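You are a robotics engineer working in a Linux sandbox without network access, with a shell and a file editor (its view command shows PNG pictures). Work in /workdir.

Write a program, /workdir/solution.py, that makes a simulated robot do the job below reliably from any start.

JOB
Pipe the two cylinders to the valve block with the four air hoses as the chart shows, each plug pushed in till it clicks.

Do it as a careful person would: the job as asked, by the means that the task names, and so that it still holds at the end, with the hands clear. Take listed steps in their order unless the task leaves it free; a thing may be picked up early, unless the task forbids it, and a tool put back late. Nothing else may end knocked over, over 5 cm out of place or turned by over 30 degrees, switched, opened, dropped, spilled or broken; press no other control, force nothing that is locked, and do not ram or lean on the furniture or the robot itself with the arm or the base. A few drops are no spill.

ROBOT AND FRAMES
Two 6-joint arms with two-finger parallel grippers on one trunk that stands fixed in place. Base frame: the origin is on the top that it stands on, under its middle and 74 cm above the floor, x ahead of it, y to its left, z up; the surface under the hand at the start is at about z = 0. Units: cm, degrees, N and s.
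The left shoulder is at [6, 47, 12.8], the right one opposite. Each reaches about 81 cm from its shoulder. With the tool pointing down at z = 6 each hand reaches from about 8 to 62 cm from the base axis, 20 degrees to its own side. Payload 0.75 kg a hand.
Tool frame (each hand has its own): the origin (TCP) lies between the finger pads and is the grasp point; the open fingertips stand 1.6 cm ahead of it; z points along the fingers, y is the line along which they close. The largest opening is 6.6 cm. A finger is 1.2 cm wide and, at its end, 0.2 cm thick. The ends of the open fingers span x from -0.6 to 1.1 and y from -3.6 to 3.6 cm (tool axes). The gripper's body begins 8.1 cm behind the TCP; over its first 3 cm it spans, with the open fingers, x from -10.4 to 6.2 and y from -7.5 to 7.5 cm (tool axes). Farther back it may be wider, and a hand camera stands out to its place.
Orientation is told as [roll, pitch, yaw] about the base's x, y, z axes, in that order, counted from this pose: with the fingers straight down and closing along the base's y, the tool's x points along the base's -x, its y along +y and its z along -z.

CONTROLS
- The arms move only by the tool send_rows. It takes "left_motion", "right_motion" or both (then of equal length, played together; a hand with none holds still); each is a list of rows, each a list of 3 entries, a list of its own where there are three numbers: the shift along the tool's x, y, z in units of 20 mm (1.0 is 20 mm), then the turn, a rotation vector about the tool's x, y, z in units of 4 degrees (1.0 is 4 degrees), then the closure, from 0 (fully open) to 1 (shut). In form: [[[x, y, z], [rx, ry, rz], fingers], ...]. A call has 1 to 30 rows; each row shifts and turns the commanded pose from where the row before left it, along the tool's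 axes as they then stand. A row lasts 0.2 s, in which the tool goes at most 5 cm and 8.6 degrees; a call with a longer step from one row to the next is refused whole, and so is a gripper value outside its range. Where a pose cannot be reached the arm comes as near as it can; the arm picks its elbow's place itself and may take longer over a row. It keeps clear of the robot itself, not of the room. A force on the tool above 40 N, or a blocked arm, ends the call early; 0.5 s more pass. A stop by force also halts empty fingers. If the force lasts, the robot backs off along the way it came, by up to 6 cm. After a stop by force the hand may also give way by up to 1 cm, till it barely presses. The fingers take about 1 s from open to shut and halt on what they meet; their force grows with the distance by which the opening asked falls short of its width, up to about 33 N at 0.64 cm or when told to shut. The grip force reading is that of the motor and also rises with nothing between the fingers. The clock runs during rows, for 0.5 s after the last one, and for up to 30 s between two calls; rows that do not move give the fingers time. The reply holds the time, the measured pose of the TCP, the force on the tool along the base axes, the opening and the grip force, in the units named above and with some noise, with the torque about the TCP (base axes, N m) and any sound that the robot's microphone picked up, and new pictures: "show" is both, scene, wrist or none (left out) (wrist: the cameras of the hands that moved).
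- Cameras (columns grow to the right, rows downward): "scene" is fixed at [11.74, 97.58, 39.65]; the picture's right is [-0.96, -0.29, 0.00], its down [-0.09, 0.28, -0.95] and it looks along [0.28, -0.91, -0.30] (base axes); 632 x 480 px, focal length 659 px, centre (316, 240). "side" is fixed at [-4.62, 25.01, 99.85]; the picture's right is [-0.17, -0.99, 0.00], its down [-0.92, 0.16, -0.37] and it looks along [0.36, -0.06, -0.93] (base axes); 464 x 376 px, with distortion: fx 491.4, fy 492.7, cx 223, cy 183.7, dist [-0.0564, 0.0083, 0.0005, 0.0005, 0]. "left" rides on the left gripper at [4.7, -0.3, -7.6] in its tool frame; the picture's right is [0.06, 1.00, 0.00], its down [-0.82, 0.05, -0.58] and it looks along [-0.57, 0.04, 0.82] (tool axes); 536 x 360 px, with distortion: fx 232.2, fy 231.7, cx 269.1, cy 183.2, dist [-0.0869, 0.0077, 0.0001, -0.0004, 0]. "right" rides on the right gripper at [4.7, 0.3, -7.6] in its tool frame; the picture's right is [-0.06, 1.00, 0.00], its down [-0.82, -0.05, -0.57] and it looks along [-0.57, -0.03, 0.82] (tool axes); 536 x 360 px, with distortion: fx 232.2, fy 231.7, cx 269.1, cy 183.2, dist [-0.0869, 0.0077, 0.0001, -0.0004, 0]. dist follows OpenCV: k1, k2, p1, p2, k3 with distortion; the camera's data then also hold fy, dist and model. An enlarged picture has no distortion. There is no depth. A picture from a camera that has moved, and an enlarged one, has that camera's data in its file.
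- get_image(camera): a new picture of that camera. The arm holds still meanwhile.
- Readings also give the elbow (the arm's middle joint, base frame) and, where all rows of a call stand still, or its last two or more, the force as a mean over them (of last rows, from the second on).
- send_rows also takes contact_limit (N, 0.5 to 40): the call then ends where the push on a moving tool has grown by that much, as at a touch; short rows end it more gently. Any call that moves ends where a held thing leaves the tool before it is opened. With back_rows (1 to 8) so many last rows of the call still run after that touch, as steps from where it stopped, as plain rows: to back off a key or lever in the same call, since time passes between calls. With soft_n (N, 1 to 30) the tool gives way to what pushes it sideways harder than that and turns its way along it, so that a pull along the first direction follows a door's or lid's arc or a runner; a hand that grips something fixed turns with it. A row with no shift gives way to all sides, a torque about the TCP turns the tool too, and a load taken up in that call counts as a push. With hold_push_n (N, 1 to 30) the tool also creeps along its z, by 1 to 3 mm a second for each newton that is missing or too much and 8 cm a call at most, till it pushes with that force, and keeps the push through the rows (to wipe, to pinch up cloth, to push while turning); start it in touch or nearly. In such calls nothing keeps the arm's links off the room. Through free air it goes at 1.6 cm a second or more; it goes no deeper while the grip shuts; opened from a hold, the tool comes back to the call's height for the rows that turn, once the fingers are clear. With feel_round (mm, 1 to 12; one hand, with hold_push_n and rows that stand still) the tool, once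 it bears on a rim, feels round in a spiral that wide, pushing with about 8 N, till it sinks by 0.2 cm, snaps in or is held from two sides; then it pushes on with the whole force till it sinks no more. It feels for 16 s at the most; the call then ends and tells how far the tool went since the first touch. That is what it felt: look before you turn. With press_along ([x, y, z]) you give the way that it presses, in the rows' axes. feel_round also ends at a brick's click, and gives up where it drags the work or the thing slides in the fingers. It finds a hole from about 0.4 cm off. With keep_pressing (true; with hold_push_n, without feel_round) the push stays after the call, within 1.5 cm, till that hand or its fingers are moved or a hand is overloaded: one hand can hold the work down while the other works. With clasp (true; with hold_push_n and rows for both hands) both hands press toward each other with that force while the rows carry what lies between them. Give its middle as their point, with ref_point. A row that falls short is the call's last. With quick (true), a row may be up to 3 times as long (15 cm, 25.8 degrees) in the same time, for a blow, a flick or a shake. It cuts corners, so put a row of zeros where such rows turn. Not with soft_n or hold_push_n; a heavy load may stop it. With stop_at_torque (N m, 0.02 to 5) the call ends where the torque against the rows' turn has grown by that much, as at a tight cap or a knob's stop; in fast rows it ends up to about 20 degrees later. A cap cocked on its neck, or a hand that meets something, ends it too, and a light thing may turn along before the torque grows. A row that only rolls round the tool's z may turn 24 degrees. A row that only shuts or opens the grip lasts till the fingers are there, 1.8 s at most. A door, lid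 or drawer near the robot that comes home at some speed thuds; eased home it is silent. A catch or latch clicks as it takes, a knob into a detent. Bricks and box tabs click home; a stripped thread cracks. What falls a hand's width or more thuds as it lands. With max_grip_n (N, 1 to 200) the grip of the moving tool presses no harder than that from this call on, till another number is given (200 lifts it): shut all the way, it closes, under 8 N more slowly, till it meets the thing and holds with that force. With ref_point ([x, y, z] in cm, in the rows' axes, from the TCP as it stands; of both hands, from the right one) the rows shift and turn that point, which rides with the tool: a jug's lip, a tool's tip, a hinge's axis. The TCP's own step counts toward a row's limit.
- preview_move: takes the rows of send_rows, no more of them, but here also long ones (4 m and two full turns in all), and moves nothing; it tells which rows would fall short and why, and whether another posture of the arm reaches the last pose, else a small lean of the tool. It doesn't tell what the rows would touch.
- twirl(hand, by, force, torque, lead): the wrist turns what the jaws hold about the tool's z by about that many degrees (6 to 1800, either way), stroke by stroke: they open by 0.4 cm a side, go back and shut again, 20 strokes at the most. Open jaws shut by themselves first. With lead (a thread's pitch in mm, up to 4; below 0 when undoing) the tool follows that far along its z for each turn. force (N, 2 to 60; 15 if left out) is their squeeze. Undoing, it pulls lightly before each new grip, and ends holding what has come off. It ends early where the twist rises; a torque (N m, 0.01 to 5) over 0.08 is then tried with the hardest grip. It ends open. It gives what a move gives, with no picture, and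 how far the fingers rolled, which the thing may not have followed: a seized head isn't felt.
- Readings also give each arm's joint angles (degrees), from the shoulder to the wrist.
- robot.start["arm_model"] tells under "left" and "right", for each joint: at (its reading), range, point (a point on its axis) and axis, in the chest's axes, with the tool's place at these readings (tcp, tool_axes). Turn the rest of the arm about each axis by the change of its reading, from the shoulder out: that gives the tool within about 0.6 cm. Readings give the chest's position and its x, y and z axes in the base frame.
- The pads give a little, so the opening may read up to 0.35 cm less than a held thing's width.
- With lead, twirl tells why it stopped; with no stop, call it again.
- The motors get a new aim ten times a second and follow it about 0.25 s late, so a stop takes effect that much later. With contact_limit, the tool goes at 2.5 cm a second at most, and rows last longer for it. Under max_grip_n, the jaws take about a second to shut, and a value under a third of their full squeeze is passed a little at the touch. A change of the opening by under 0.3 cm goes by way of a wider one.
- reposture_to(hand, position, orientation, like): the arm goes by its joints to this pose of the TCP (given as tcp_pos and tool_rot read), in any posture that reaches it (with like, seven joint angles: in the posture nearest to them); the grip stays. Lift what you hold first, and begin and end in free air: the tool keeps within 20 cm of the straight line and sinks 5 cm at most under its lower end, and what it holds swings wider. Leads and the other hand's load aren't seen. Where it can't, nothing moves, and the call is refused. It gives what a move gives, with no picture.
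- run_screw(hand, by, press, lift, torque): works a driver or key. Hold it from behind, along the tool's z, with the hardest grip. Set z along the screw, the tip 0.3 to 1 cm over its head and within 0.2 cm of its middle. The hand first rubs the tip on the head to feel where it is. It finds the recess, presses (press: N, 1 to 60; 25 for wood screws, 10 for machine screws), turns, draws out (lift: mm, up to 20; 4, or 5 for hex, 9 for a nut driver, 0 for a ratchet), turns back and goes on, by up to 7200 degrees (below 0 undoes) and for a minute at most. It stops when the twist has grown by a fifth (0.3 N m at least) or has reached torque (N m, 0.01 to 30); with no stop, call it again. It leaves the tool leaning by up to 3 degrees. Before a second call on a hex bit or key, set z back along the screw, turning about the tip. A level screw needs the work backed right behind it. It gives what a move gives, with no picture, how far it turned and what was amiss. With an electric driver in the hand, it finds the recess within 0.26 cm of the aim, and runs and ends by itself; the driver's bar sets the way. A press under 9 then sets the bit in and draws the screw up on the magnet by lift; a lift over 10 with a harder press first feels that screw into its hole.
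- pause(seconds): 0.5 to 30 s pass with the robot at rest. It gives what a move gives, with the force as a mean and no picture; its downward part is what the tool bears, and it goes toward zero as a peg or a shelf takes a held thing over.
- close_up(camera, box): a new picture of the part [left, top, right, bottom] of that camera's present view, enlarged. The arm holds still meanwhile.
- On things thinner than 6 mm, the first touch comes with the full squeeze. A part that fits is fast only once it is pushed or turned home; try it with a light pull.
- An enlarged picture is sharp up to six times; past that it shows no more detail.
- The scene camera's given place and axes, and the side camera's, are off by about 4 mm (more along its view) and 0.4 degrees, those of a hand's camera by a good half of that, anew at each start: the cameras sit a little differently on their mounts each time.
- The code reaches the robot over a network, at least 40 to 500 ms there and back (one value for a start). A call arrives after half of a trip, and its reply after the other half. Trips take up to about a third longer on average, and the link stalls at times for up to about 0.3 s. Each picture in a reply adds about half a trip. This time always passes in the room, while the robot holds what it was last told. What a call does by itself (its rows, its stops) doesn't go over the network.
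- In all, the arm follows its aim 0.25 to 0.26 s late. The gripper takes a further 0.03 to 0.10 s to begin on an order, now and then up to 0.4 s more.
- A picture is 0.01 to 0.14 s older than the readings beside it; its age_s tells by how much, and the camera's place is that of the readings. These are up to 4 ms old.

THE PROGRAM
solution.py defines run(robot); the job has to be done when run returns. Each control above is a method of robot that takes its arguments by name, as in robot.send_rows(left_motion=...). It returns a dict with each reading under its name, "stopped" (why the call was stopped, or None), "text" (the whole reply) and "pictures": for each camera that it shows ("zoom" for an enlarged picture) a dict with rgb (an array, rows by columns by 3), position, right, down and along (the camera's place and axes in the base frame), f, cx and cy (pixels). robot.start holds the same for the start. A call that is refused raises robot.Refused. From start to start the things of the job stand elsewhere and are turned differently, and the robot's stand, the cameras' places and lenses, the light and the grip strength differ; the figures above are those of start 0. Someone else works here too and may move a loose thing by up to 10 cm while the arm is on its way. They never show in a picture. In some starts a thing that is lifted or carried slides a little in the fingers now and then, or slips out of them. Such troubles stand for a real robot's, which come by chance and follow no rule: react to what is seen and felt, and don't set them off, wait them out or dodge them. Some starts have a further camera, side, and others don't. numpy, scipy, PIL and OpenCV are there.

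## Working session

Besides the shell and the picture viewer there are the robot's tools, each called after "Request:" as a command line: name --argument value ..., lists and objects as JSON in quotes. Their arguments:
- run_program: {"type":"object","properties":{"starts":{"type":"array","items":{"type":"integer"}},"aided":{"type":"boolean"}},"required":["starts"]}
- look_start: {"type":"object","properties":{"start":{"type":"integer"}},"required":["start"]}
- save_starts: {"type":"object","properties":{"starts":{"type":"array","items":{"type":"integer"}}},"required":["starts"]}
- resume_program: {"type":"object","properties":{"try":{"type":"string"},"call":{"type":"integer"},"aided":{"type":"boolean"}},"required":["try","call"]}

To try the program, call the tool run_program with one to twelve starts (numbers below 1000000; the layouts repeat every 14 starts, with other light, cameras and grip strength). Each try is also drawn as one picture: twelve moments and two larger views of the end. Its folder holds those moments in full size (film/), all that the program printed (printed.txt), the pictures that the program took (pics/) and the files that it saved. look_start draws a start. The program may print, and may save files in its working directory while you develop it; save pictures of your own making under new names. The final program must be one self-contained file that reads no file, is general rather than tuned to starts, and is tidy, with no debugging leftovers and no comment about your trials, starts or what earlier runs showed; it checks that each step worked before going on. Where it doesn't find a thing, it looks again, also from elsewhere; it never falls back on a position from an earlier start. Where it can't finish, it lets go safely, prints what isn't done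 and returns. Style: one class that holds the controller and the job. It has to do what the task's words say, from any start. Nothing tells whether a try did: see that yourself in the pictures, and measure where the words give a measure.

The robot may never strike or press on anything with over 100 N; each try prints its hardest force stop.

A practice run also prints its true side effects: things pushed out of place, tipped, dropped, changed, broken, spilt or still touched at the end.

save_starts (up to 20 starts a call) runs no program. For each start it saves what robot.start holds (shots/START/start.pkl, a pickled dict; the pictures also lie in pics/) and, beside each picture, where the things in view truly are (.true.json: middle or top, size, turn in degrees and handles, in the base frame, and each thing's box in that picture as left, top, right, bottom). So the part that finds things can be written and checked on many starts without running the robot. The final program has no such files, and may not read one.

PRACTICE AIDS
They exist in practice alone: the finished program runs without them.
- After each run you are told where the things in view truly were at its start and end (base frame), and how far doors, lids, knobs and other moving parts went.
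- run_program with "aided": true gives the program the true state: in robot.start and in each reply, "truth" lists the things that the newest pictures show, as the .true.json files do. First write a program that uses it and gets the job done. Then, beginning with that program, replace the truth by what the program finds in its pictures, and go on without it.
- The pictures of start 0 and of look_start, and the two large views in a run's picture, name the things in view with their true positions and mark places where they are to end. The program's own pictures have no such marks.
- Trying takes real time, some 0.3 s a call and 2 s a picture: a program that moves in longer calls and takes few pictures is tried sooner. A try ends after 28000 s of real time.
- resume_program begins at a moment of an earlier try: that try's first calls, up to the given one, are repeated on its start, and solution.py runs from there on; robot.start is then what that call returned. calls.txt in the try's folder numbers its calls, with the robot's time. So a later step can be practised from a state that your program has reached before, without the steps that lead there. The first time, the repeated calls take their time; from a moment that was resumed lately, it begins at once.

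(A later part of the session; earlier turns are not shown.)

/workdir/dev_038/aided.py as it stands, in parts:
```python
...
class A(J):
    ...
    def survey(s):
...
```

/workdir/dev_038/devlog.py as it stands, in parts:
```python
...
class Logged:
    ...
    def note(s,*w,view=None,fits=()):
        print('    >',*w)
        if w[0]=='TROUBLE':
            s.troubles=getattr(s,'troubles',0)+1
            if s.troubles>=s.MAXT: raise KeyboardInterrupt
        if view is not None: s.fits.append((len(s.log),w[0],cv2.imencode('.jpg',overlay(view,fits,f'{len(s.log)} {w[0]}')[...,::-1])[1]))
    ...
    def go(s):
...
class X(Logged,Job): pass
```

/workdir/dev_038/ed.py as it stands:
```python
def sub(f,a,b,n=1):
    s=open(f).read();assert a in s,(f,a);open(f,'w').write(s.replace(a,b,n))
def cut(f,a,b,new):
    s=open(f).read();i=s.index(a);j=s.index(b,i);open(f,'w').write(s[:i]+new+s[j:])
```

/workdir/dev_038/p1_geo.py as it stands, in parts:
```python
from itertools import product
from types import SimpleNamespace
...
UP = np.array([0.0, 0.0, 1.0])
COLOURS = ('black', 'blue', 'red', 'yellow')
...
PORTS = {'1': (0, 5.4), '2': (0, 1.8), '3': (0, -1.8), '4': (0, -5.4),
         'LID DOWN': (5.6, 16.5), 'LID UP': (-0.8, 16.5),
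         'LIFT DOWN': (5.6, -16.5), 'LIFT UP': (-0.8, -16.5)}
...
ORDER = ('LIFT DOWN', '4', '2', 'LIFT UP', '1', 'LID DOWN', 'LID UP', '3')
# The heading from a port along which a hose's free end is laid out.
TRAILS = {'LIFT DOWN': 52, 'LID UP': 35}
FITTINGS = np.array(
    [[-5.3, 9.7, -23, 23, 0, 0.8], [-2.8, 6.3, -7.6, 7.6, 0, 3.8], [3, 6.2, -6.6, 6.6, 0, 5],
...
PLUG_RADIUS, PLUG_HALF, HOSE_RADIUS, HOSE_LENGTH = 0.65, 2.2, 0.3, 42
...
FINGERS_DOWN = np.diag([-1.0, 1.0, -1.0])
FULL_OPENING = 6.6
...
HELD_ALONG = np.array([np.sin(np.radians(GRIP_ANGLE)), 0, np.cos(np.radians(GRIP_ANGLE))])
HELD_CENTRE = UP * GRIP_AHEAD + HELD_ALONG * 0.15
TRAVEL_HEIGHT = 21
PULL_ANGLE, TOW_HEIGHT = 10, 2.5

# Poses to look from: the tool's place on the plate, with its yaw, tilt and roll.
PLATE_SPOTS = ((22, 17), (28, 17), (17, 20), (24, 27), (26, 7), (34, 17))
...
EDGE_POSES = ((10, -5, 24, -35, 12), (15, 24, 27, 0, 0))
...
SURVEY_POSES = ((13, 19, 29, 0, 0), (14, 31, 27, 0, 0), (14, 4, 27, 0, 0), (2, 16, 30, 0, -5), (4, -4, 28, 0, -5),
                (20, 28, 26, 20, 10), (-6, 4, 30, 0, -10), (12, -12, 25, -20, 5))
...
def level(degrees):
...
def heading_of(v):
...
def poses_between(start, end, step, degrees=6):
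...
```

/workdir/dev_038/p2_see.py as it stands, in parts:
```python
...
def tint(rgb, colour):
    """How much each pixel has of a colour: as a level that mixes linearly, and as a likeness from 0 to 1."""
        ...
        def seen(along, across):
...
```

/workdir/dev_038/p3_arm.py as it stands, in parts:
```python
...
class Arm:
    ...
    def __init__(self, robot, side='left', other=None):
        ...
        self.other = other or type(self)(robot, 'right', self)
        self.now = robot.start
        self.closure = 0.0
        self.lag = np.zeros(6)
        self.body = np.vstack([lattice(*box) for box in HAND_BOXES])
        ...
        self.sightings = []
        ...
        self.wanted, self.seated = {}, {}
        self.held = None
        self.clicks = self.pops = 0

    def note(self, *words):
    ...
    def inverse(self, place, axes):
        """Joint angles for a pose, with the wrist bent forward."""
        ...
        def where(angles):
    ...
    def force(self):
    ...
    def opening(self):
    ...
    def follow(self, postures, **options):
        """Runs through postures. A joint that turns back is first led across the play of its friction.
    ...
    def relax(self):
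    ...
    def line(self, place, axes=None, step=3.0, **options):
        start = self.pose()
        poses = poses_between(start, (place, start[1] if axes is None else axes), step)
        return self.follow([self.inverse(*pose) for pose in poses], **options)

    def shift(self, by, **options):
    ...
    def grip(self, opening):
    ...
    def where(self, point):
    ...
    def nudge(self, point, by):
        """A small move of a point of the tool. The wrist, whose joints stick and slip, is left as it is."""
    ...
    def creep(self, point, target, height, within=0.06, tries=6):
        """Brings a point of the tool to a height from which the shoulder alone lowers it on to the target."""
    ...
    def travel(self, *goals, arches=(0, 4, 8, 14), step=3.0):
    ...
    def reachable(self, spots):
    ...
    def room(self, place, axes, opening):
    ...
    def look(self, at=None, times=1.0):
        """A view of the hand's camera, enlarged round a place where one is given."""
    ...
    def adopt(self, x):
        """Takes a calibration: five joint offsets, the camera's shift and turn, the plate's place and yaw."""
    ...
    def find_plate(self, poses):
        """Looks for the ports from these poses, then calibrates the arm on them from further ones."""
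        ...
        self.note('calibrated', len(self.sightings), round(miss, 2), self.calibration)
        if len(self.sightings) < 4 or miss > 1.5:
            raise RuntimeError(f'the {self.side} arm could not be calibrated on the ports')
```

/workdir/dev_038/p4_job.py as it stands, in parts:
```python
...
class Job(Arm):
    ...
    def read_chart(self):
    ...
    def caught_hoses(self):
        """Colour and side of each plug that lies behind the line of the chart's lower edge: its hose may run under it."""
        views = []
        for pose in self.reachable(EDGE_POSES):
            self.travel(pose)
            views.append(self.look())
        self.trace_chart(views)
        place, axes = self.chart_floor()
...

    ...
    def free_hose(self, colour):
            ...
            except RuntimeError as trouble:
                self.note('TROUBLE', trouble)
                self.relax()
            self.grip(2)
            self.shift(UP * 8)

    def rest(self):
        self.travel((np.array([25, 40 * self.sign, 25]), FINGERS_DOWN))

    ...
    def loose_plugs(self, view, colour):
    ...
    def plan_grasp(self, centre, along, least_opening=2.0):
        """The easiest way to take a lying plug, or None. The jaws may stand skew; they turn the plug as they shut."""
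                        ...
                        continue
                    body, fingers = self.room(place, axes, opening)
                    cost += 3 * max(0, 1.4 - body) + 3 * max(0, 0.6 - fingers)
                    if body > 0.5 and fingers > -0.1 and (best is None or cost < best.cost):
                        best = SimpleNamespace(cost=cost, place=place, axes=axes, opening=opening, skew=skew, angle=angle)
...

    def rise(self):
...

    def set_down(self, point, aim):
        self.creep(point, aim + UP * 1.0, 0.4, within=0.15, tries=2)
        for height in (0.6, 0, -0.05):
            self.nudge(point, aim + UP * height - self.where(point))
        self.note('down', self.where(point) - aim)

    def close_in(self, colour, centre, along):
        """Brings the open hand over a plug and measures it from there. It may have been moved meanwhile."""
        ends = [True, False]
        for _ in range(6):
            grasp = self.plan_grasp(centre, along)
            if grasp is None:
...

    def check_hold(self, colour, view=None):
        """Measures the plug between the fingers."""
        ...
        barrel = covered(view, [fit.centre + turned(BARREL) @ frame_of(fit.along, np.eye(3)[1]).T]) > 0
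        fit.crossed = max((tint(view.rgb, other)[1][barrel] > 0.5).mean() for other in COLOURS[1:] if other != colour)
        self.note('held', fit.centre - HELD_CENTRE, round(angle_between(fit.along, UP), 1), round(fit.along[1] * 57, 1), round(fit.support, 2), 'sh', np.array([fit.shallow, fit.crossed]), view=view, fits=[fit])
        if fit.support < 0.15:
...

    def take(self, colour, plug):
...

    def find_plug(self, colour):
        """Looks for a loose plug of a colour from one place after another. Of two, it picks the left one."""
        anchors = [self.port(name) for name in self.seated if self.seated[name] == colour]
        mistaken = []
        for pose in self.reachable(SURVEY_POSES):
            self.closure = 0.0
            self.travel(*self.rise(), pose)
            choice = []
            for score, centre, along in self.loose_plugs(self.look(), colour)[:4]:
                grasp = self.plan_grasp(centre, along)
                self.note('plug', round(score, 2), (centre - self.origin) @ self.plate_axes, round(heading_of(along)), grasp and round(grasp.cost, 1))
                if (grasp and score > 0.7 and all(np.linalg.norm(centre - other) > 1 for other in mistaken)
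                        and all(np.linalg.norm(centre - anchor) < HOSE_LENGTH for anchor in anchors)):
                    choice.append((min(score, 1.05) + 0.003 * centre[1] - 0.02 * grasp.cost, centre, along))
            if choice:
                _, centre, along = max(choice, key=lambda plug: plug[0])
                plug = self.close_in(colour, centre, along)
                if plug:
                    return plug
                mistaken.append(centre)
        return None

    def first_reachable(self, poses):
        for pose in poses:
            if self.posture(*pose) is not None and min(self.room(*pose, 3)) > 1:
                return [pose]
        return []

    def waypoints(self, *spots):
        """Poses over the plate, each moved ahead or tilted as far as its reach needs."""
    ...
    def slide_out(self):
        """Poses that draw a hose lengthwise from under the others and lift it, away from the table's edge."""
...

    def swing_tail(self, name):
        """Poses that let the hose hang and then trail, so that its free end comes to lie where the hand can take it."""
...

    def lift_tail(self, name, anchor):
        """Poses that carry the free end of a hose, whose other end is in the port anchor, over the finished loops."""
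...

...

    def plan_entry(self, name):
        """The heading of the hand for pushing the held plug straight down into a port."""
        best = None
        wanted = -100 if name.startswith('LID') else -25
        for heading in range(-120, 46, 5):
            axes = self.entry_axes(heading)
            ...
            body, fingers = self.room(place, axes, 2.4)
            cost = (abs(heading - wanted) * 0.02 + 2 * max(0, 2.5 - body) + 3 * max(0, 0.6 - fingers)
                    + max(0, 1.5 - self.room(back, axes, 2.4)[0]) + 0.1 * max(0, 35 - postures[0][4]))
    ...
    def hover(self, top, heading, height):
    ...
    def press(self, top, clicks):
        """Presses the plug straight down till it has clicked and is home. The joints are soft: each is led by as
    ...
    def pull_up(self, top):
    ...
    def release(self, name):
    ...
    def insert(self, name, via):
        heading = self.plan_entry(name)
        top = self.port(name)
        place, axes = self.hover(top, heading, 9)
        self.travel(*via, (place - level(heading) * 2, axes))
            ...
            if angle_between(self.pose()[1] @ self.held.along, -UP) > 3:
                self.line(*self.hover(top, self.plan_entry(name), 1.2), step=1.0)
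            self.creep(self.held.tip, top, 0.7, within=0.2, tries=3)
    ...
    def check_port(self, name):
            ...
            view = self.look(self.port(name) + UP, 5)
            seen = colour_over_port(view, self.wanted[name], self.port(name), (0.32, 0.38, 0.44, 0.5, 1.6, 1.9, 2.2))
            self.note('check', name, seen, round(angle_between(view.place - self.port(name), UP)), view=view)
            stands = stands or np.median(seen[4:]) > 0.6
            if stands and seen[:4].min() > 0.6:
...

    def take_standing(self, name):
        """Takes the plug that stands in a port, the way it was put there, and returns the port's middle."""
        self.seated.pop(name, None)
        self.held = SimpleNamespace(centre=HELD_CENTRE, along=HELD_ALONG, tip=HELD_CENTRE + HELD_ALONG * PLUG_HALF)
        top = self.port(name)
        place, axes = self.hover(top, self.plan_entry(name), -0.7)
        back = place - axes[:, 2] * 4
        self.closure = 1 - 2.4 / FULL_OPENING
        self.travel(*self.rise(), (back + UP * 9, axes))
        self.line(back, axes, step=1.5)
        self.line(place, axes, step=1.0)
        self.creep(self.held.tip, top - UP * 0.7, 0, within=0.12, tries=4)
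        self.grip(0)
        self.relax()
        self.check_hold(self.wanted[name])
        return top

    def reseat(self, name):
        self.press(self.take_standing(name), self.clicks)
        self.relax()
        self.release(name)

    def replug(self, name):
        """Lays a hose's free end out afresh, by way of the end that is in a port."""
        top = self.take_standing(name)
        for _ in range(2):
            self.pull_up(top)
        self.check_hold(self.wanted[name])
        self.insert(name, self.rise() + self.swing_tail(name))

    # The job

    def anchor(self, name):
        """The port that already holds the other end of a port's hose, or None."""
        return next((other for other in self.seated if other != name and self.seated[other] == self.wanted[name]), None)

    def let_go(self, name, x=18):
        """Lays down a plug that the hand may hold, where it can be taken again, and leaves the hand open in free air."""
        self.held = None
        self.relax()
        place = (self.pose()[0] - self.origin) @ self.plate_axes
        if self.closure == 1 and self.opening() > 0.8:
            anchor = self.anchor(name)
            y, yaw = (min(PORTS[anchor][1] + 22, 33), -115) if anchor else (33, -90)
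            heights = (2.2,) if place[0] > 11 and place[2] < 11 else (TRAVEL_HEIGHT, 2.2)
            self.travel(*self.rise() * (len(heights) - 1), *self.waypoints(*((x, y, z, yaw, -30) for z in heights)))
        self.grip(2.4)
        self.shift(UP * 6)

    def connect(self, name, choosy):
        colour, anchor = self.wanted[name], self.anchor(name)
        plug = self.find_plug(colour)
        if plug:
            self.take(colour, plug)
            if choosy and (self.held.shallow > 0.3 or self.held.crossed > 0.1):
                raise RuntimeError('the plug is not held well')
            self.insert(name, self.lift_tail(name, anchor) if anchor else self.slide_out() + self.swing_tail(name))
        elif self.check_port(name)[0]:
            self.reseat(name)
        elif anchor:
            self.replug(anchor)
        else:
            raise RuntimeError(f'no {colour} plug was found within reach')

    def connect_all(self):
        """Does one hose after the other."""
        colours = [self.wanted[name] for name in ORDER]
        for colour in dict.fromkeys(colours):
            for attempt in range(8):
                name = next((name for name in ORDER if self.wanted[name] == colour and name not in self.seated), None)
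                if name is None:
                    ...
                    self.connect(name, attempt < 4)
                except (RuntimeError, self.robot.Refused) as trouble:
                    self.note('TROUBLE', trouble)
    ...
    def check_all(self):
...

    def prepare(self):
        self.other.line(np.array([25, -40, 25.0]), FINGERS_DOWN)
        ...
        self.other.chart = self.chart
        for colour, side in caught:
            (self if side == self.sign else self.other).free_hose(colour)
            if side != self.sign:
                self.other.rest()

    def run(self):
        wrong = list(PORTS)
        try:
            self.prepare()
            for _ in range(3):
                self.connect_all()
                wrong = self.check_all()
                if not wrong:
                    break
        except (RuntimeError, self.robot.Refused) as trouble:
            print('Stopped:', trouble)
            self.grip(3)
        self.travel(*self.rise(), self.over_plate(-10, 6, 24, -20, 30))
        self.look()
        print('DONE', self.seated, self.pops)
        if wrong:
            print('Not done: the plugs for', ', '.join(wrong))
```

```bash
cd /workdir/dev; cat > /tmp/e1.py <<'EOF'
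from ed import *
J='p4_job.py';A='p3_arm.py';G='p1_geo.py'
cut(G,"# The heading from a port along","FITTINGS =","")
sub(A,"""        poses = poses_between(start, (place, start[1] if axes is None else axes), step)
        return self.follow([self.inverse(*pose) for pose in poses], **options)
""","""        postures = [self.inverse(*pose) for pose in poses_between(start, (place, start[1] if axes is None else axes), step)]
        if min(q[4] for q in postures) < 10:
            raise RuntimeError('the wrist would come too straight on the way')
        return self.follow(postures, **options)
""")
sub(A,"        self.held = None\n","        self.held = None\n        self.tried = []\n")
sub(J,"""                    body, fingers = self.room(place, axes, opening)
                    cost += 3 * max(0, 1.4 - body) + 3 * max(0, 0.6 - fingers)
                    if body > 0.5 and fingers > -0.1 and""","""                    body, fingers = np.min([self.room(place + UP * z, axes, opening) for z in (0, 1, 2)], 0)
                    cost += 3 * max(0, 1.4 - body) + 3 * max(0, 0.6 - fingers)
                    if body > 0.5 and fingers > 0.1 and""")
cut(J,"    def set_down(","    def close_in(",'''    def set_down(self, point, aim):
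        """Lowers the fingers in steps, and no further than to where they meet something."""
        self.creep(point, aim + UP, 0.4, within=0.15, tries=2)
        for height in (0.6, 0, -0.05):
            if self.force()[2] < 13:
                self.nudge(point, aim + UP * height - self.where(point))
        self.note('down', self.where(point) - aim)
        if (self.where(point) - aim)[2] > 0.8:
            raise RuntimeError('the fingers are blocked on their way down')

''')
sub(J,"""        fit.crossed = max((tint(view.rgb, other)[1][barrel] > 0.5).mean() for other in COLOURS[1:] if other != colour)
""","""        fit.crossed = max((tint(view.rgb, other)[1][barrel] > 0.5).sum()
                          for other in COLOURS[1:] if other != colour) / max(barrel.sum(), 1)
""")
cut(J,"    def find_plug(","    def first_reachable(",'''    def find_plug(self, colour):
        """Looks for a loose plug of a colour from one place after another. Of two, it picks the left one.
        It passes over one that has twice been tried in vain where it lies."""
        anchors = [self.port(name) for name in self.seated if self.seated[name] == colour]
        for pose in self.reachable(SURVEY_POSES):
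            self.closure = 0.0
            self.travel(*self.rise(), pose)
            choice = []
            for score, centre, along in self.loose_plugs(self.look(), colour)[:4]:
                x, y, _ = (centre - self.origin) @ self.plate_axes
                tries = sum(np.linalg.norm(centre - spot) < 1.2 for spot in self.tried)
                tethered = all(np.linalg.norm(centre - anchor) < HOSE_LENGTH for anchor in anchors)
                grasp = score > 0.7 and y > WORK_EDGE and tries < 2 and tethered and self.plan_grasp(centre, along)
                self.note('plug', round(score, 2), np.array([x, y]), round(heading_of(along)), tries, grasp and round(grasp.cost, 1))
                if grasp:
                    choice.append((min(score, 1.05) + 0.003 * y - 0.02 * grasp.cost - 0.2 * tries, centre, along))
            if choice:
                _, centre, along = max(choice, key=lambda plug: plug[0])
                self.tried.append(centre)
                plug = self.close_in(colour, centre, along)
                if plug:
                    return plug
        self.tried.clear()
        return None

''')
sub(G,"TRAVEL_HEIGHT = 21\n","TRAVEL_HEIGHT = 21\nWORK_EDGE = -34  # on the plate: what lies further to the right is not part of the job\n")
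cut(J,"    def swing_tail(","    def lift_tail(",'''    def swing_tail(self, name, *first):
        """Lifts the hose till it hangs. Returns the poses that then trail it toward a port, taut,
        so that its free end comes to lie where the hand can take it."""
        port = np.array(PORTS[name])
        hang = np.array([np.clip(port[0] + np.sqrt(max(31 ** 2 - (27 - port[1]) ** 2, 0)), 18, 27), 27])
        heading = min(heading_of(hang - port), 52)
        self.travel(*first, *self.waypoints((13, 26, 39, -20, 20), (*hang, 37, heading, 22)))
        trail = port + level(heading)[:2] * 16
        return self.waypoints((*trail, max(22, 37 - 0.45 * np.linalg.norm(hang - trail)), heading, 22))

''')
sub(J,'''    def plan_entry(self, name):
        """The heading of the hand for pushing the held plug straight down into a port."""
        best = None
        wanted = -100 if name.startswith('LID') else -25
''','''    def plan_entry(self, name, near=None):
        """The heading of the hand for pushing the held plug straight down into a port."""
        best = None
        wanted, weight = (-100 if name.startswith('LID') else -25, 0.02) if near is None else (near, 0.06)
''')
sub(J,"abs(heading - wanted) * 0.02","abs(heading - wanted) * weight")
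sub(J,"""        heading = self.plan_entry(name)
        self.line(*self.hover(top, heading, 1.8), step=2.0)
""","""        earlier, heading = heading, self.plan_entry(name, heading)
        if abs(heading - earlier) > 10:
            self.travel(self.hover(top, heading, 9))
        self.line(*self.hover(top, heading, 1.8), step=2.0)
""")
sub(J,"self.line(*self.hover(top, self.plan_entry(name), 1.2), step=1.0)","self.line(*self.hover(top, heading, 1.2), step=1.0)")
sub(J,"(0.32, 0.38, 0.44, 0.5, 1.6, 1.9, 2.2))","(0.32, 0.38, 0.44, 0.5, 1.7, 2.0, 2.3))")
sub(J,"stands = stands or np.median(seen[4:]) > 0.6","stands = stands or seen[4:].min() > 0.6")
cut(J,"    def take_standing(","    # The job",'''    def take_standing(self, name):
        """Takes the plug that stands in a port, the way it was put there."""
        self.held = SimpleNamespace(centre=HELD_CENTRE, along=HELD_ALONG, tip=HELD_CENTRE + HELD_ALONG * PLUG_HALF)
        top = self.port(name)
        place, axes = self.hover(top, self.plan_entry(name), -0.7)
        back = place - axes[:, 2] * 4
        self.closure = 1 - 2.4 / FULL_OPENING
        self.travel(*self.rise(), (back + UP * 9, axes))
        self.line(back, axes, step=1.5)
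        self.line(place, axes, step=1.0)
        self.creep(self.held.tip, top - UP * 0.7, 0, within=0.12, tries=4)
        self.grip(0)
        self.relax()
        self.check_hold(self.wanted[name])

    def reseat(self, name):
        self.seated.pop(name, None)
        try:
            self.take_standing(name)
            self.press(self.port(name), self.clicks)
        finally:
            self.relax()
            self.release(name)

    def replug(self, name):
        """Lays a hose's free end out afresh, by way of the end that is in a port."""
        self.seated.pop(name)
        try:
            self.take_standing(name)
            for _ in range(2):
                self.pull_up(self.port(name))
            self.check_hold(self.wanted[name])
        except RuntimeError:
            self.relax()
            self.release(name)
            raise
        self.insert(name, self.swing_tail(name, *self.rise()))

''')
cut(J,"    def let_go(","    def connect_all(",'''    def let_go(self, name, x=18):
        """Lays down a plug that the hand may hold, where it can be taken again, and leaves the hand open in free air."""
        self.held = None
        anchor = self.anchor(name)
        y, yaw = (min(PORTS[anchor][1] + 22, 33), -115) if anchor else (33, -90)
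        with suppress(*self.troubles):
            self.relax()
            if self.closure == 1 and self.opening() > 0.8:
                self.travel(*self.rise(), *self.waypoints(*((x, y, z, yaw, -30) for z in (TRAVEL_HEIGHT, 2.2))))
        with suppress(*self.troubles):
            self.grip(2.4)
            self.shift(UP * 6)

    def connect(self, name, choosy):
        colour, anchor = self.wanted[name], self.anchor(name)
        plug = self.find_plug(colour)
        if plug:
            self.take(colour, plug)
            if choosy and (self.held.shallow > 0.3 or self.held.crossed > 0.1):
                raise RuntimeError('the plug is not held well')
            self.insert(name, self.lift_tail(name, anchor) if anchor else self.swing_tail(name, *self.slide_out()))
        elif self.check_port(name)[0]:
            self.reseat(name)
        elif anchor and self.check_port(anchor)[0]:
            self.replug(anchor)
        elif anchor:
            del self.seated[anchor]
        else:
            raise RuntimeError(f'no {colour} plug was found within reach')

''')
sub(J,"""        for colour in dict.fromkeys(colours):
""","""        for colour in dict.fromkeys(colours):
            self.tried.clear()
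""")
s=open(J).read().replace("except (RuntimeError, self.robot.Refused) as trouble","except self.troubles as trouble");open(J,'w').write(s)
sub(A,"        self.now = robot.start\n","        self.troubles = RuntimeError, robot.Refused\n        self.now = robot.start\n")
sub(G,"from itertools import product","from contextlib import suppress\nfrom itertools import product")
sub(J,"""                    self.note('TROUBLE', trouble)
                    self.relax()
                    self.release(name)
""","""                    self.note('TROUBLE', trouble)
""")
cut(J,"        for colour, side in caught:","    def run(",'''        for colour, side in caught:
            arm = self if side == self.sign else self.other
            arm.free_hose(colour)
            self.chart = self.other.chart = arm.chart
            if arm is self.other:
                arm.rest()

''')
sub(A,"if len(self.sightings) < 4 or miss > 1.5:","if len(self.sightings) < 3 or miss > 1.5:")
s=open(J).read();i=s.index("    def run(")
s=s[:i]+'''    def run(self):
        wrong = None
        for _ in range(4):
            try:
                if not self.wanted:
                    self.prepare()
                wrong = None
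                self.connect_all()
                wrong = self.check_all()
                if not wrong:
                    break
            except self.troubles as trouble:
                self.note('TROUBLE', trouble)
                print('Trouble:', trouble)
                self.relax()
        for arm in (self.other, self):
            with suppress(*self.troubles):
                arm.rest()
        print('DONE', self.seated, self.pops)
        if wrong is None:
            wrong = [name for name in PORTS if name not in self.seated]
        if wrong:
            print('Not done: the plugs for', ', '.join(wrong))
'''
open(J,'w').write(s)
sub(J,"        self.travel((np.array([25, 40 * self.sign, 25]), FINGERS_DOWN))","        self.closure = 0.0\n        self.travel(*self.rise(), (np.array([25, 40 * self.sign, 25]), FINGERS_DOWN))")
sub('devlog.py',"s.troubles=getattr(s,'troubles',0)+1","s.ntr=getattr(s,'ntr',0)+1")
sub('devlog.py',"if s.troubles>=s.MAXT","if s.ntr>=s.MAXT")
EOF
python /tmp/e1.py 2>&1 || PYTHONPATH=. python /tmp/e1.py; python -c "import devlog"; grep -n "TRAILS\|self.rest()\|\.rest()" p*.py
cat > /workdir/solution.py <<'EOF'
import sys; sys.path.insert(0,'/workdir/dev')
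from devlog import *
def run(robot): X(robot).go()
EOF
```

```text
Traceback (most recent call last):
  File "/tmp/e1.py", line 1, in <module>
    from ed import *
ModuleNotFoundError: No module named 'ed'
p4_job.py:199:        self.rest()
p4_job.py:248:            self.other.rest()
p4_job.py:717:                arm.rest()
p4_job.py:736:                arm.rest()
```

```bash
cd /workdir/dev; cat > /tmp/e2.py <<'EOF'
from ed import *
J='p4_job.py';A='p3_arm.py';G='p1_geo.py'
cut(J,"    def prepare(","    def run(",'''    def survey(self):
        self.other.line(np.array([25, -40, 25.0]), FINGERS_DOWN)
        self.find_plate((np.array([x, y, 30.0]), FINGERS_DOWN) for x, y in PLATE_SPOTS)
        self.other.adopt(np.r_[np.zeros(11), self.calibration[11:]])
        self.wanted = self.read_chart()

    def free_hoses(self):
        for colour, side in self.caught_hoses():
            arm = self if side == self.sign else self.other
            arm.chart = self.chart
            try:
                arm.free_hose(colour)
            finally:
                self.chart = arm.chart
                if arm is self.other:
                    arm.rest()

''')
sub(J,"""                    self.prepare()
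                wrong = None
""","""                    self.survey()
                wrong = None
                self.free_hoses()
""")
sub(J,"""        views = []
        for pose in self.reachable(EDGE_POSES):
            self.travel(pose)
""","""        views = []
        self.closure = 0.0
        for pose in self.reachable(EDGE_POSES):
            self.travel(*self.rise(), pose)
""")
sub(A,"""        self.closure = 0.0
        for pose in poses:
            self.travel(pose)
            view = self.look()
""","""        self.closure, self.sightings, self.fingertips = 0.0, [], None
        self.adopt(np.r_[np.zeros(11), self.calibration[11:]])
        for pose in poses:
            self.travel(pose)
            view = self.look()
""")
sub(A,"""miss > 1.5:
""","""miss > 1.5:
            self.sightings = []
""")
EOF
PYTHONPATH=. python /tmp/e2.py; python -c "import devlog"; cat ../solution.py
```

```text
import sys; sys.path.insert(0,'/workdir/dev')
from devlog import *
def run(robot): X(robot).go()
```

Request:
run_program --starts '[21,23,26,24,25,27,28,32,33]' --aided true

```text
start 21: the program ran to its end; ended at 554 s after 390 calls; force stops 0; side effects: none; picture: runs/039_start21/film.png
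truly, at the start (base frame, cm): blue air hose middle [48.4, 15.0, 0.3]; blue hose plug middle [48.5, 36.0, 0.6], turned 180.0 degrees; blue hose plug middle [48.5, -6.0, 0.6], turned 0.0 degrees; yellow air hose middle [41.0, 15.4, 0.3]; yellow hose plug middle [41.0, 36.4, 0.6], turned 0.0 degrees; yellow hose plug middle [40.8, -5.6, 0.6], turned 180.0 degrees; red air hose middle [51.8, 15.0, 0.3]; red hose plug middle [51.7, 36.0, 0.6], turned 0.0 degrees; red hose plug middle [51.7, -6.0, 0.6], turned 180.0 degrees; black air hose middle [45.0, 19.3, 0.3]; black hose plug middle [44.8, 40.3, 0.7], turned -180.0 degrees; black hose plug middle [45.1, -1.7, 0.7], turned 0.0 degrees; red fuse middle [30.8, -22.8, 1.9], turned -90.0 degrees; plug-in relay middle [36.8, -22.8, 2.0], turned -90.0 degrees; terminal plug middle [24.8, -26.0, 1.7], turned -90.0 degrees; yellow fuse middle [30.8, -27.6, 1.9], turned -90.0 degrees
truly, at the end (base frame, cm): blue air hose middle [36.9, 21.8, 8.8]; blue hose plug middle [28.3, 20.3, 5.8], turned -21.0 degrees; blue hose plug middle [34.0, 31.5, 5.9], turned 38.0 degrees; yellow air hose middle [25.6, 3.3, 8.1]; yellow hose plug middle [28.3, 16.7, 5.9], turned -15.0 degrees; yellow hose plug middle [27.4, -1.5, 5.9], turned 83.0 degrees; red air hose middle [24.3, 17.9, 8.1]; red hose plug middle [27.5, 31.4, 5.9], turned -104.0 degrees; red hose plug middle [28.3, 13.1, 5.9], turned 149.0 degrees; black air hose middle [37.7, 3.8, 10.2]; black hose plug middle [33.9, -1.6, 5.9], turned -25.0 degrees; black hose plug middle [28.3, 9.6, 5.8], turned 111.0 degrees; power converter middle [30.8, -37.2, 1.8], turned -90.0 degrees; terminal plug middle [24.8, -34.0, 1.7], turned -90.0 degrees; logic card middle [30.8,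 -32.4, 2.3], turned -90.0 degrees; plug-in relay middle [36.8, -37.2, 2.0], turned -90.0 degrees
DONE {'LIFT DOWN': 'black', 'LIFT UP': 'yellow', '4': 'black', '3': 'red', '2': 'yellow', '1': 'blue', 'LID DOWN': 'blue', 'LID UP': 'red'} 1

start 23: the program ran to its end; ended at 550 s after 348 calls; force stops 0; side effects: none; picture: runs/039_start23/film.png
truly, at the start (base frame, cm): blue air hose middle [51.1, 8.7, 0.3]; blue hose plug middle [48.7, 29.5, 0.6], turned -173.0 degrees; blue hose plug middle [53.6, -12.1, 0.6], turned 6.0 degrees; yellow air hose middle [39.6, 23.5, 0.3]; yellow hose plug middle [37.3, 44.3, 0.6], turned 6.0 degrees; yellow hose plug middle [41.6, 2.6, 0.6], turned -174.0 degrees; red air hose middle [47.7, 21.9, 0.3]; red hose plug middle [44.8, 42.7, 0.6], turned -171.0 degrees; red hose plug middle [49.1, 1.0, 0.6], turned -1.0 degrees; black air hose middle [47.2, 11.2, 0.3]; black hose plug middle [44.4, 32.0, 0.7], turned -173.0 degrees; black hose plug middle [49.9, -9.6, 0.7], turned 8.0 degrees; red fuse middle [30.8, -22.8, 1.9], turned -90.0 degrees; plug-in relay middle [36.8, -22.8, 2.0], turned -90.0 degrees; terminal plug middle [24.8, -26.0, 1.7], turned -90.0 degrees; yellow fuse middle [30.8, -27.6, 1.9], turned -90.0 degrees
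truly, at the end (base frame, cm): blue air hose middle [36.5, 21.9, 8.4]; blue hose plug middle [28.2, 20.4, 5.9], turned -23.0 degrees; blue hose plug middle [34.0, 31.5, 5.9], turned 14.0 degrees; yellow air hose middle [24.8, 4.0, 8.6]; yellow hose plug middle [28.3, 16.7, 5.9], turned -15.0 degrees; yellow hose plug middle [27.5, -1.5, 5.8], turned 93.0 degrees; red air hose middle [24.4, 18.0, 8.3]; red hose plug middle [27.6, 31.4, 5.9], turned -94.0 degrees; red hose plug middle [28.3, 13.1, 5.9], turned 131.0 degrees; black air hose middle [37.6, 3.2, 9.5]; black hose plug middle [33.9, -1.5, 5.8], turned -38.0 degrees; black hose plug middle [28.3, 9.5, 5.9], turned 85.0 degrees; terminal plug middle [24.8, -34.0, 1.7], turned -90.0 degrees; power converter middle [30.8, -37.2, 1.8], turned -90.0 degrees; logic card middle [30.8, -32.4, 2.3], turned -90.0 degrees; plug-in relay middle [36.8, -37.2, 2.0], turned -90.0 degrees
DONE {'LIFT DOWN': 'black', 'LIFT UP': 'yellow', '4': 'black', '3': 'red', '2': 'yellow', '1': 'blue', 'LID DOWN': 'blue', 'LID UP': 'red'} 0

start 26: the program ran to its end; ended at 466 s after 324 calls; force stops 0; side effects: none; picture: runs/039_start26/film.png
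truly, at the start (base frame, cm): blue air hose middle [38.4, 15.0, 0.3]; blue hose plug middle [38.5, 36.0, 0.6], turned 180.0 degrees; blue hose plug middle [38.5, -6.0, 0.6], turned 0.0 degrees; yellow air hose middle [29.7, 7.4, 0.3]; yellow hose plug middle [30.9, 28.3, 0.6], turned -4.0 degrees; yellow hose plug middle [28.3, -13.6, 0.6], turned 176.0 degrees; red air hose middle [41.8, 15.0, 0.3]; red hose plug middle [41.7, 36.0, 0.6], turned 0.0 degrees; red hose plug middle [41.7, -6.0, 0.6], turned 180.0 degrees; black air hose middle [34.4, 21.0, 0.3]; black hose plug middle [32.5, 41.9, 0.7], turned -175.0 degrees; black hose plug middle [36.4, 0.1, 0.7], turned 5.0 degrees; leaflet middle [52.2, -63.0, 13.3], turned -90.0 degrees; plug-in relay middle [26.8, -37.2, 2.0], turned -90.0 degrees; main board middle [38.8, -30.0, 2.5], turned -90.0 degrees; relay unit chassis middle [25.3, -56.0, 4.1], turned -90.0 degrees
truly, at the end (base frame, cm): blue air hose middle [25.9, 21.2, 11.3]; blue hose plug middle [18.3, 20.3, 5.9], turned -34.0 degrees; blue hose plug middle [24.0, 31.5, 5.9], turned 25.0 degrees; yellow air hose middle [14.4, 4.7, 10.9]; yellow hose plug middle [18.3, 16.7, 5.9], turned -16.0 degrees; yellow hose plug middle [17.5, -1.6, 5.8], turned 45.0 degrees; red air hose middle [23.6, 21.2, 10.2]; red hose plug middle [17.5, 31.4, 5.9], turned 22.0 degrees; red hose plug middle [18.3, 13.1, 5.9], turned 147.0 degrees; black air hose middle [27.3, 2.9, 7.0]; black hose plug middle [23.9, -1.6, 5.9], turned -31.0 degrees; black hose plug middle [18.3, 9.7, 5.9], turned 88.0 degrees; plug-in relay middle [26.8, -37.2, 2.0], turned -90.0 degrees; power converter middle [20.8, -37.2, 1.8], turned -90.0 degrees; plug-in relay middle [26.8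, -32.4, 2.0], turned -90.0 degrees; logic card middle [20.8, -32.4, 2.3], turned -90.0 degrees
DONE {'LIFT DOWN': 'black', 'LIFT UP': 'yellow', '4': 'black', '3': 'red', '2': 'yellow', '1': 'blue', 'LID DOWN': 'blue', 'LID UP': 'red'} 0

start 24: the program ran to its end; ended at 629 s after 461 calls; force stops 0; side effects: none; picture: runs/039_start24/film.png
truly, at the start (base frame, cm): blue air hose middle [47.8, 4.8, 0.3]; blue hose plug middle [48.0, 25.8, 0.6], turned 179.0 degrees; blue hose plug middle [47.9, -16.2, 0.6], turned 0.0 degrees; yellow air hose middle [42.2, 22.7, 0.3]; yellow hose plug middle [47.0, 43.0, 0.6], turned -11.0 degrees; yellow hose plug middle [39.3, 2.1, 0.6], turned -178.0 degrees; red air hose middle [52.8, 20.4, 0.4]; red hose plug middle [55.3, 41.1, 0.7], turned 176.0 degrees; red hose plug middle [50.8, -0.3, 0.7], turned -4.0 degrees; black air hose middle [42.8, 23.5, 0.3]; black hose plug middle [41.9, 44.5, 0.6], turned 180.0 degrees; black hose plug middle [44.3, 2.7, 0.6], turned -4.0 degrees; plug-in relay middle [36.8, -37.2, 2.0], turned -90.0 degrees; relay unit chassis middle [35.3, -56.0, 4.1], turned -90.0 degrees; power converter middle [30.8, -37.2, 1.8], turned -90.0 degrees; plug-in relay middle [36.8, -32.4, 2.0], turned -90.0 degrees
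truly, at the end (base frame, cm): blue air hose middle [37.1, 22.3, 8.0]; blue hose plug middle [28.3, 20.3, 5.9], turned -29.0 degrees; blue hose plug middle [34.0, 31.5, 5.9], turned 34.0 degrees; yellow air hose middle [24.9, 4.1, 8.6]; yellow hose plug middle [28.3, 16.7, 5.9], turned -22.0 degrees; yellow hose plug middle [27.5, -1.6, 5.9], turned 96.0 degrees; red air hose middle [26.4, 19.5, 8.3]; red hose plug middle [27.5, 31.5, 5.9], turned -112.0 degrees; red hose plug middle [28.3, 13.1, 5.9], turned 74.0 degrees; black air hose middle [37.7, 3.2, 8.9]; black hose plug middle [33.9, -1.6, 5.8], turned -23.0 degrees; black hose plug middle [28.3, 9.5, 5.9], turned 72.0 degrees; power converter middle [30.8, -37.2, 1.8], turned -90.0 degrees; terminal plug middle [24.8, -34.0, 1.7], turned -90.0 degrees; logic card middle [30.8, -32.4, 2.3], turned -90.0 degrees; plug-in relay middle [36.8, -37.2, 2.0], turned -90.0 degrees
    > TROUBLE the plug has slipped in the fingers
DONE {'LIFT DOWN': 'black', 'LIFT UP': 'yellow', '4': 'black', '3': 'red', '2': 'yellow', '1': 'blue', 'LID DOWN': 'blue', 'LID UP': 'red'} 0

start 25: the program ran to its end; ended at 952 s after 601 calls; force stops 0; side effects: none; picture: runs/039_start25/film.png
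truly, at the start (base frame, cm): blue air hose middle [44.1, 6.8, 0.3]; blue hose plug middle [43.0, 27.7, 0.6], turned -177.0 degrees; blue hose plug middle [45.4, -14.2, 0.6], turned 3.0 degrees; yellow air hose middle [35.5, 14.9, 1.4]; yellow hose plug middle [31.8, 34.9, 1.9], turned -104.0 degrees; yellow hose plug middle [36.7, -5.9, 0.6], turned 0.0 degrees; red air hose middle [47.7, 21.4, 0.4]; red hose plug middle [50.2, 42.1, 0.7], turned -16.0 degrees; red hose plug middle [45.5, 0.7, 0.7], turned 173.0 degrees; black air hose middle [38.0, 23.2, 0.3]; black hose plug middle [36.0, 44.1, 0.6], turned -171.0 degrees; black hose plug middle [40.0, 2.3, 0.6], turned 5.0 degrees; plug-in relay middle [31.8, -37.2, 2.0], turned -90.0 degrees; relay unit chassis middle [30.3, -56.0, 4.1], turned -90.0 degrees; plug-in relay middle [31.8, -32.4, 2.0], turned -90.0 degrees; power converter middle [25.8, -37.2, 1.8], turned -90.0 degrees
truly, at the end (base frame, cm): blue air hose middle [31.8, 21.7, 9.0]; blue hose plug middle [23.3, 20.3, 5.9], turned -23.0 degrees; blue hose plug middle [29.0, 31.5, 5.9], turned 20.0 degrees; yellow air hose middle [18.5, 5.4, 7.3]; yellow hose plug middle [23.3, 16.7, 5.9], turned 174.0 degrees; yellow hose plug middle [22.4, -1.4, 5.9], turned -172.0 degrees; red air hose middle [19.5, 22.8, 8.9]; red hose plug middle [22.6, 31.5, 5.9], turned 51.0 degrees; red hose plug middle [23.3, 13.2, 5.9], turned 22.0 degrees; black air hose middle [31.7, 6.0, 7.1]; black hose plug middle [23.3, 9.5, 5.9], turned 59.0 degrees; black hose plug middle [28.9, -1.4, 5.9], turned -4.0 degrees; power converter middle [25.8, -37.2, 1.8], turned -90.0 degrees; plug-in relay middle [31.8, -37.2, 2.0], turned -90.0 degrees; logic card middle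 [25.8, -32.4, 2.3], turned -90.0 degrees; terminal plug middle [19.8, -34.0, 1.7], turned -90.0 degrees
    > TROUBLE the plug did not click into 2
    > TROUBLE the plug has slipped in the fingers
DONE {'LIFT DOWN': 'black', 'LIFT UP': 'yellow', '4': 'black', '3': 'red', '2': 'yellow', '1': 'blue', 'LID DOWN': 'blue', 'LID UP': 'red'} 1

start 27: the program ran to its end; ended at 638 s after 478 calls; force stops 0; side effects: none; picture: runs/039_start27/film.png
truly, at the start (base frame, cm): blue air hose middle [43.4, 15.0, 0.3]; blue hose plug middle [43.2, 35.9, 0.6], turned -175.0 degrees; blue hose plug middle [43.6, -6.0, 0.6], turned 1.0 degrees; yellow air hose middle [36.5, 13.3, 0.3]; yellow hose plug middle [36.2, 34.3, 0.6], turned 0.0 degrees; yellow hose plug middle [36.6, -7.7, 0.6], turned -180.0 degrees; red air hose middle [41.1, 27.0, 0.4]; red hose plug middle [40.8, 47.7, 0.6], turned -172.0 degrees; red hose plug middle [41.0, 6.2, 0.6], turned 7.0 degrees; black air hose middle [40.0, 15.0, 0.3]; black hose plug middle [40.0, 36.0, 0.7], turned -180.0 degrees; black hose plug middle [40.0, -6.0, 0.7], turned 1.0 degrees; plug-in relay middle [31.8, -22.8, 2.0], turned -90.0 degrees; red fuse middle [25.8, -22.8, 1.9], turned -90.0 degrees; air line chart middle [58.2, 15.0, 13.3], turned -90.0 degrees; terminal plug middle [19.8, -26.0, 1.7], turned -90.0 degrees
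truly, at the end (base frame, cm): blue air hose middle [32.1, 22.1, 9.0]; blue hose plug middle [23.2, 20.4, 5.9], turned -37.0 degrees; blue hose plug middle [29.0, 31.5, 5.9], turned 71.0 degrees; yellow air hose middle [19.6, 4.3, 8.8]; yellow hose plug middle [23.3, 16.7, 5.9], turned -4.0 degrees; yellow hose plug middle [22.5, -1.5, 5.9], turned 78.0 degrees; red air hose middle [19.7, 18.2, 7.9]; red hose plug middle [22.6, 31.5, 5.9], turned -106.0 degrees; red hose plug middle [23.2, 13.1, 5.9], turned 153.0 degrees; black air hose middle [32.7, 3.6, 10.0]; black hose plug middle [28.9, -1.6, 5.9], turned -26.0 degrees; black hose plug middle [23.3, 9.6, 5.8], turned 93.0 degrees; power converter middle [25.8, -37.2, 1.8], turned -90.0 degrees; logic card middle [25.8, -32.4, 2.3], turned -90.0 degrees; plug-in relay middle [31.8, -37.2, 2.0], turned -90.0 degrees; terminal plug middle [19.8, -34.0, 1.7], turned -90.0 degrees
DONE {'LIFT DOWN': 'black', 'LIFT UP': 'yellow', '4': 'black', '3': 'red', '2': 'yellow', '1': 'blue', 'LID DOWN': 'blue', 'LID UP': 'red'} 2

start 28: the program ran to its end; ended at 2888 s after 1875 calls; force stops 0; side effects: none; picture: runs/039_start28/film.png
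truly, at the start (base frame, cm): blue air hose middle [42.7, 6.4, 0.3]; blue hose plug middle [43.2, 27.4, 0.6], turned 179.0 degrees; blue hose plug middle [42.2, -14.6, 0.6], turned 0.0 degrees; yellow air hose middle [38.1, 21.1, 0.3]; yellow hose plug middle [39.2, 42.0, 0.6], turned -4.0 degrees; yellow hose plug middle [36.8, 0.2, 0.6], turned 177.0 degrees; red air hose middle [48.9, 21.5, 0.4]; red hose plug middle [51.7, 42.2, 0.7], turned -12.0 degrees; red hose plug middle [46.3, 0.8, 0.6], turned 175.0 degrees; black air hose middle [41.3, 12.6, 0.5]; black hose plug middle [40.8, 33.6, 0.6], turned -180.0 degrees; black hose plug middle [45.4, -7.7, 0.6], turned 19.0 degrees; plug-in relay middle [31.8, -37.2, 2.0], turned -90.0 degrees; relay unit chassis middle [30.3, -56.0, 4.1], turned -90.0 degrees; plug-in relay middle [31.8, -32.4, 2.0], turned -90.0 degrees; power converter middle [25.8, -37.2, 1.8], turned -90.0 degrees
truly, at the end (base frame, cm): blue air hose middle [33.0, 23.6, 5.6]; blue hose plug middle [23.2, 20.3, 5.9], turned -94.0 degrees; blue hose plug middle [30.5, 22.5, 2.7], turned -122.0 degrees; yellow air hose middle [19.8, 4.5, 7.6]; yellow hose plug middle [23.3, 16.7, 5.9], turned -20.0 degrees; yellow hose plug middle [22.5, -1.5, 5.8], turned 96.0 degrees; red air hose middle [27.2, 21.6, 7.4]; red hose plug middle [22.6, 31.5, 5.9], turned -83.0 degrees; red hose plug middle [23.4, 13.3, 5.9], turned -133.0 degrees; black air hose middle [32.8, 3.6, 9.6]; black hose plug middle [28.9, -1.6, 5.9], turned -8.0 degrees; black hose plug middle [23.3, 9.5, 5.9], turned 78.0 degrees; power converter middle [25.8, -37.2, 1.8], turned -90.0 degrees; plug-in relay middle [31.8, -37.2, 2.0], turned -90.0 degrees; logic card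 middle [25.8, -32.4, 2.3], turned -90.0 degrees; terminal plug middle [19.8, -34.0, 1.7], turned -90.0 degrees
    > TROUBLE the plug is not held well
    > TROUBLE the plug has slipped in the fingers
DONE {'LIFT DOWN': 'black', 'LIFT UP': 'yellow', '4': 'black', '3': 'red', '2': 'yellow', '1': 'blue', 'LID UP': 'red'} 24
Not done: the plugs for LID DOWN

start 32: the program ran to its end; ended at 602 s after 407 calls; force stops 0; side effects: none; picture: runs/039_start32/film.png
truly, at the start (base frame, cm): blue air hose middle [41.7, 24.6, 0.5]; blue hose plug middle [38.6, 45.0, 0.7], turned 14.0 degrees; blue hose plug middle [38.8, 4.2, 0.7], turned 168.0 degrees; yellow air hose middle [39.7, 7.8, 0.4]; yellow hose plug middle [34.8, 27.7, 0.6], turned 26.0 degrees; yellow hose plug middle [40.5, -13.1, 0.6], turned -179.0 degrees; red air hose middle [47.7, 21.4, 0.4]; red hose plug middle [50.6, 42.0, 0.7], turned 176.0 degrees; red hose plug middle [45.5, 0.7, 0.6], turned -5.0 degrees; black air hose middle [38.0, 13.6, 0.4]; black hose plug middle [46.9, 32.2, 0.7], turned 147.0 degrees; black hose plug middle [36.0, -6.6, 0.6], turned 7.0 degrees; plug-in relay middle [31.8, -22.8, 2.0], turned -90.0 degrees; red fuse middle [25.8, -22.8, 1.9], turned -90.0 degrees; plug-in relay middle [31.8, -27.6, 2.0], turned -90.0 degrees; air line chart middle [58.1, 15.0, 13.3], turned -90.0 degrees
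truly, at the end (base frame, cm): blue air hose middle [31.9, 22.1, 8.6]; blue hose plug middle [23.3, 20.3, 5.9], turned -30.0 degrees; blue hose plug middle [29.0, 31.6, 6.0], turned 27.0 degrees; yellow air hose middle [19.2, 4.4, 9.1]; yellow hose plug middle [23.3, 16.7, 5.9], turned -20.0 degrees; yellow hose plug middle [22.4, -1.5, 5.9], turned 78.0 degrees; red air hose middle [18.0, 20.0, 9.9]; red hose plug middle [22.5, 31.4, 5.9], turned 45.0 degrees; red hose plug middle [23.3, 13.1, 5.8], turned -21.0 degrees; black air hose middle [32.7, 3.2, 9.7]; black hose plug middle [28.9, -1.6, 5.9], turned -36.0 degrees; black hose plug middle [23.3, 9.5, 5.9], turned 89.0 degrees; power converter middle [25.8, -37.2, 1.8], turned -90.0 degrees; logic card middle [25.8, -32.4, 2.3], turned -90.0 degrees; plug-in relay middle [31.8, -37.2, 2.0], turned -90.0 degrees; terminal plug middle [19.8, -34.0, 1.7], turned -90.0 degrees
DONE {'LIFT DOWN': 'black', 'LIFT UP': 'yellow', '4': 'black', '3': 'red', '2': 'yellow', '1': 'blue', 'LID DOWN': 'blue', 'LID UP': 'red'} 0

start 33: the program ran to its end; ended at 807 s after 498 calls; force stops 1, the hardest at 40 N; side effects: al red hose a on the floor; al red hose b on the floor; al blue hose is still touched; al black hose is still touched; picture: runs/039_start33/film.png
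truly, at the start (base frame, cm): blue air hose middle [47.0, 8.8, 0.4]; blue hose plug middle [42.5, 29.0, 0.6], turned -158.0 degrees; blue hose plug middle [52.3, -11.0, 0.7], turned 14.0 degrees; yellow air hose middle [36.9, 22.0, 0.3]; yellow hose plug middle [37.1, 43.0, 0.6], turned -1.0 degrees; yellow hose plug middle [36.5, 1.0, 0.6], turned 179.0 degrees; red air hose middle [46.2, 20.1, 0.3]; red hose plug middle [45.8, 41.0, 0.6], turned 2.0 degrees; red hose plug middle [46.4, -0.9, 0.6], turned -179.0 degrees; black air hose middle [40.4, 20.5, 0.3]; black hose plug middle [40.6, 41.4, 0.7], turned 179.0 degrees; black hose plug middle [40.1, -0.5, 0.7], turned -1.0 degrees; plug-in relay middle [31.8, -22.8, 2.0], turned -90.0 degrees; red fuse middle [25.8, -22.8, 1.9], turned -90.0 degrees; plug-in relay middle [31.8, -27.6, 2.0], turned -90.0 degrees; terminal plug middle [19.8, -26.0, 1.7], turned -90.0 degrees
truly, at the end (base frame, cm): blue air hose middle [37.8, 18.3, 7.7]; blue hose plug middle [23.2, 20.3, 5.9], turned -48.0 degrees; yellow air hose middle [19.9, 4.6, 9.2]; yellow hose plug middle [23.3, 16.7, 5.9], turned -13.0 degrees; yellow hose plug middle [22.5, -1.5, 5.8], turned 77.0 degrees; red air hose middle [48.7, 64.8, -73.5]; red hose plug middle [38.9, 52.3, -73.3], turned -79.0 degrees; red hose plug middle [42.7, 82.6, -73.3], turned -148.0 degrees; black air hose middle [40.6, 7.9, 6.1]; black hose plug middle [28.9, -1.5, 5.8], turned -20.0 degrees; black hose plug middle [45.2, 25.6, 6.4], turned 98.0 degrees; air line chart middle [59.0, 40.8, 14.8], turned -97.0 degrees; power converter middle [25.8, -37.2, 1.8], turned -90.0 degrees; logic card middle [25.8, -32.4, 2.3], turned -90.0 degrees; plug-in relay middle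 [31.8, -37.2, 2.0], turned -90.0 degrees; terminal plug middle [19.8, -34.0, 1.7], turned -90.0 degrees
    > TROUBLE the fingers are blocked on their way down
    > TROUBLE the fingers are blocked on their way down
    > TROUBLE stopped in row 23 (left hand): the arm was blocked (hand on something outside); the commanded pose is now the measured one
    > TROUBLE the plug is not between the fingers
    > TROUBLE the plug is not between the fingers
ABORT
```

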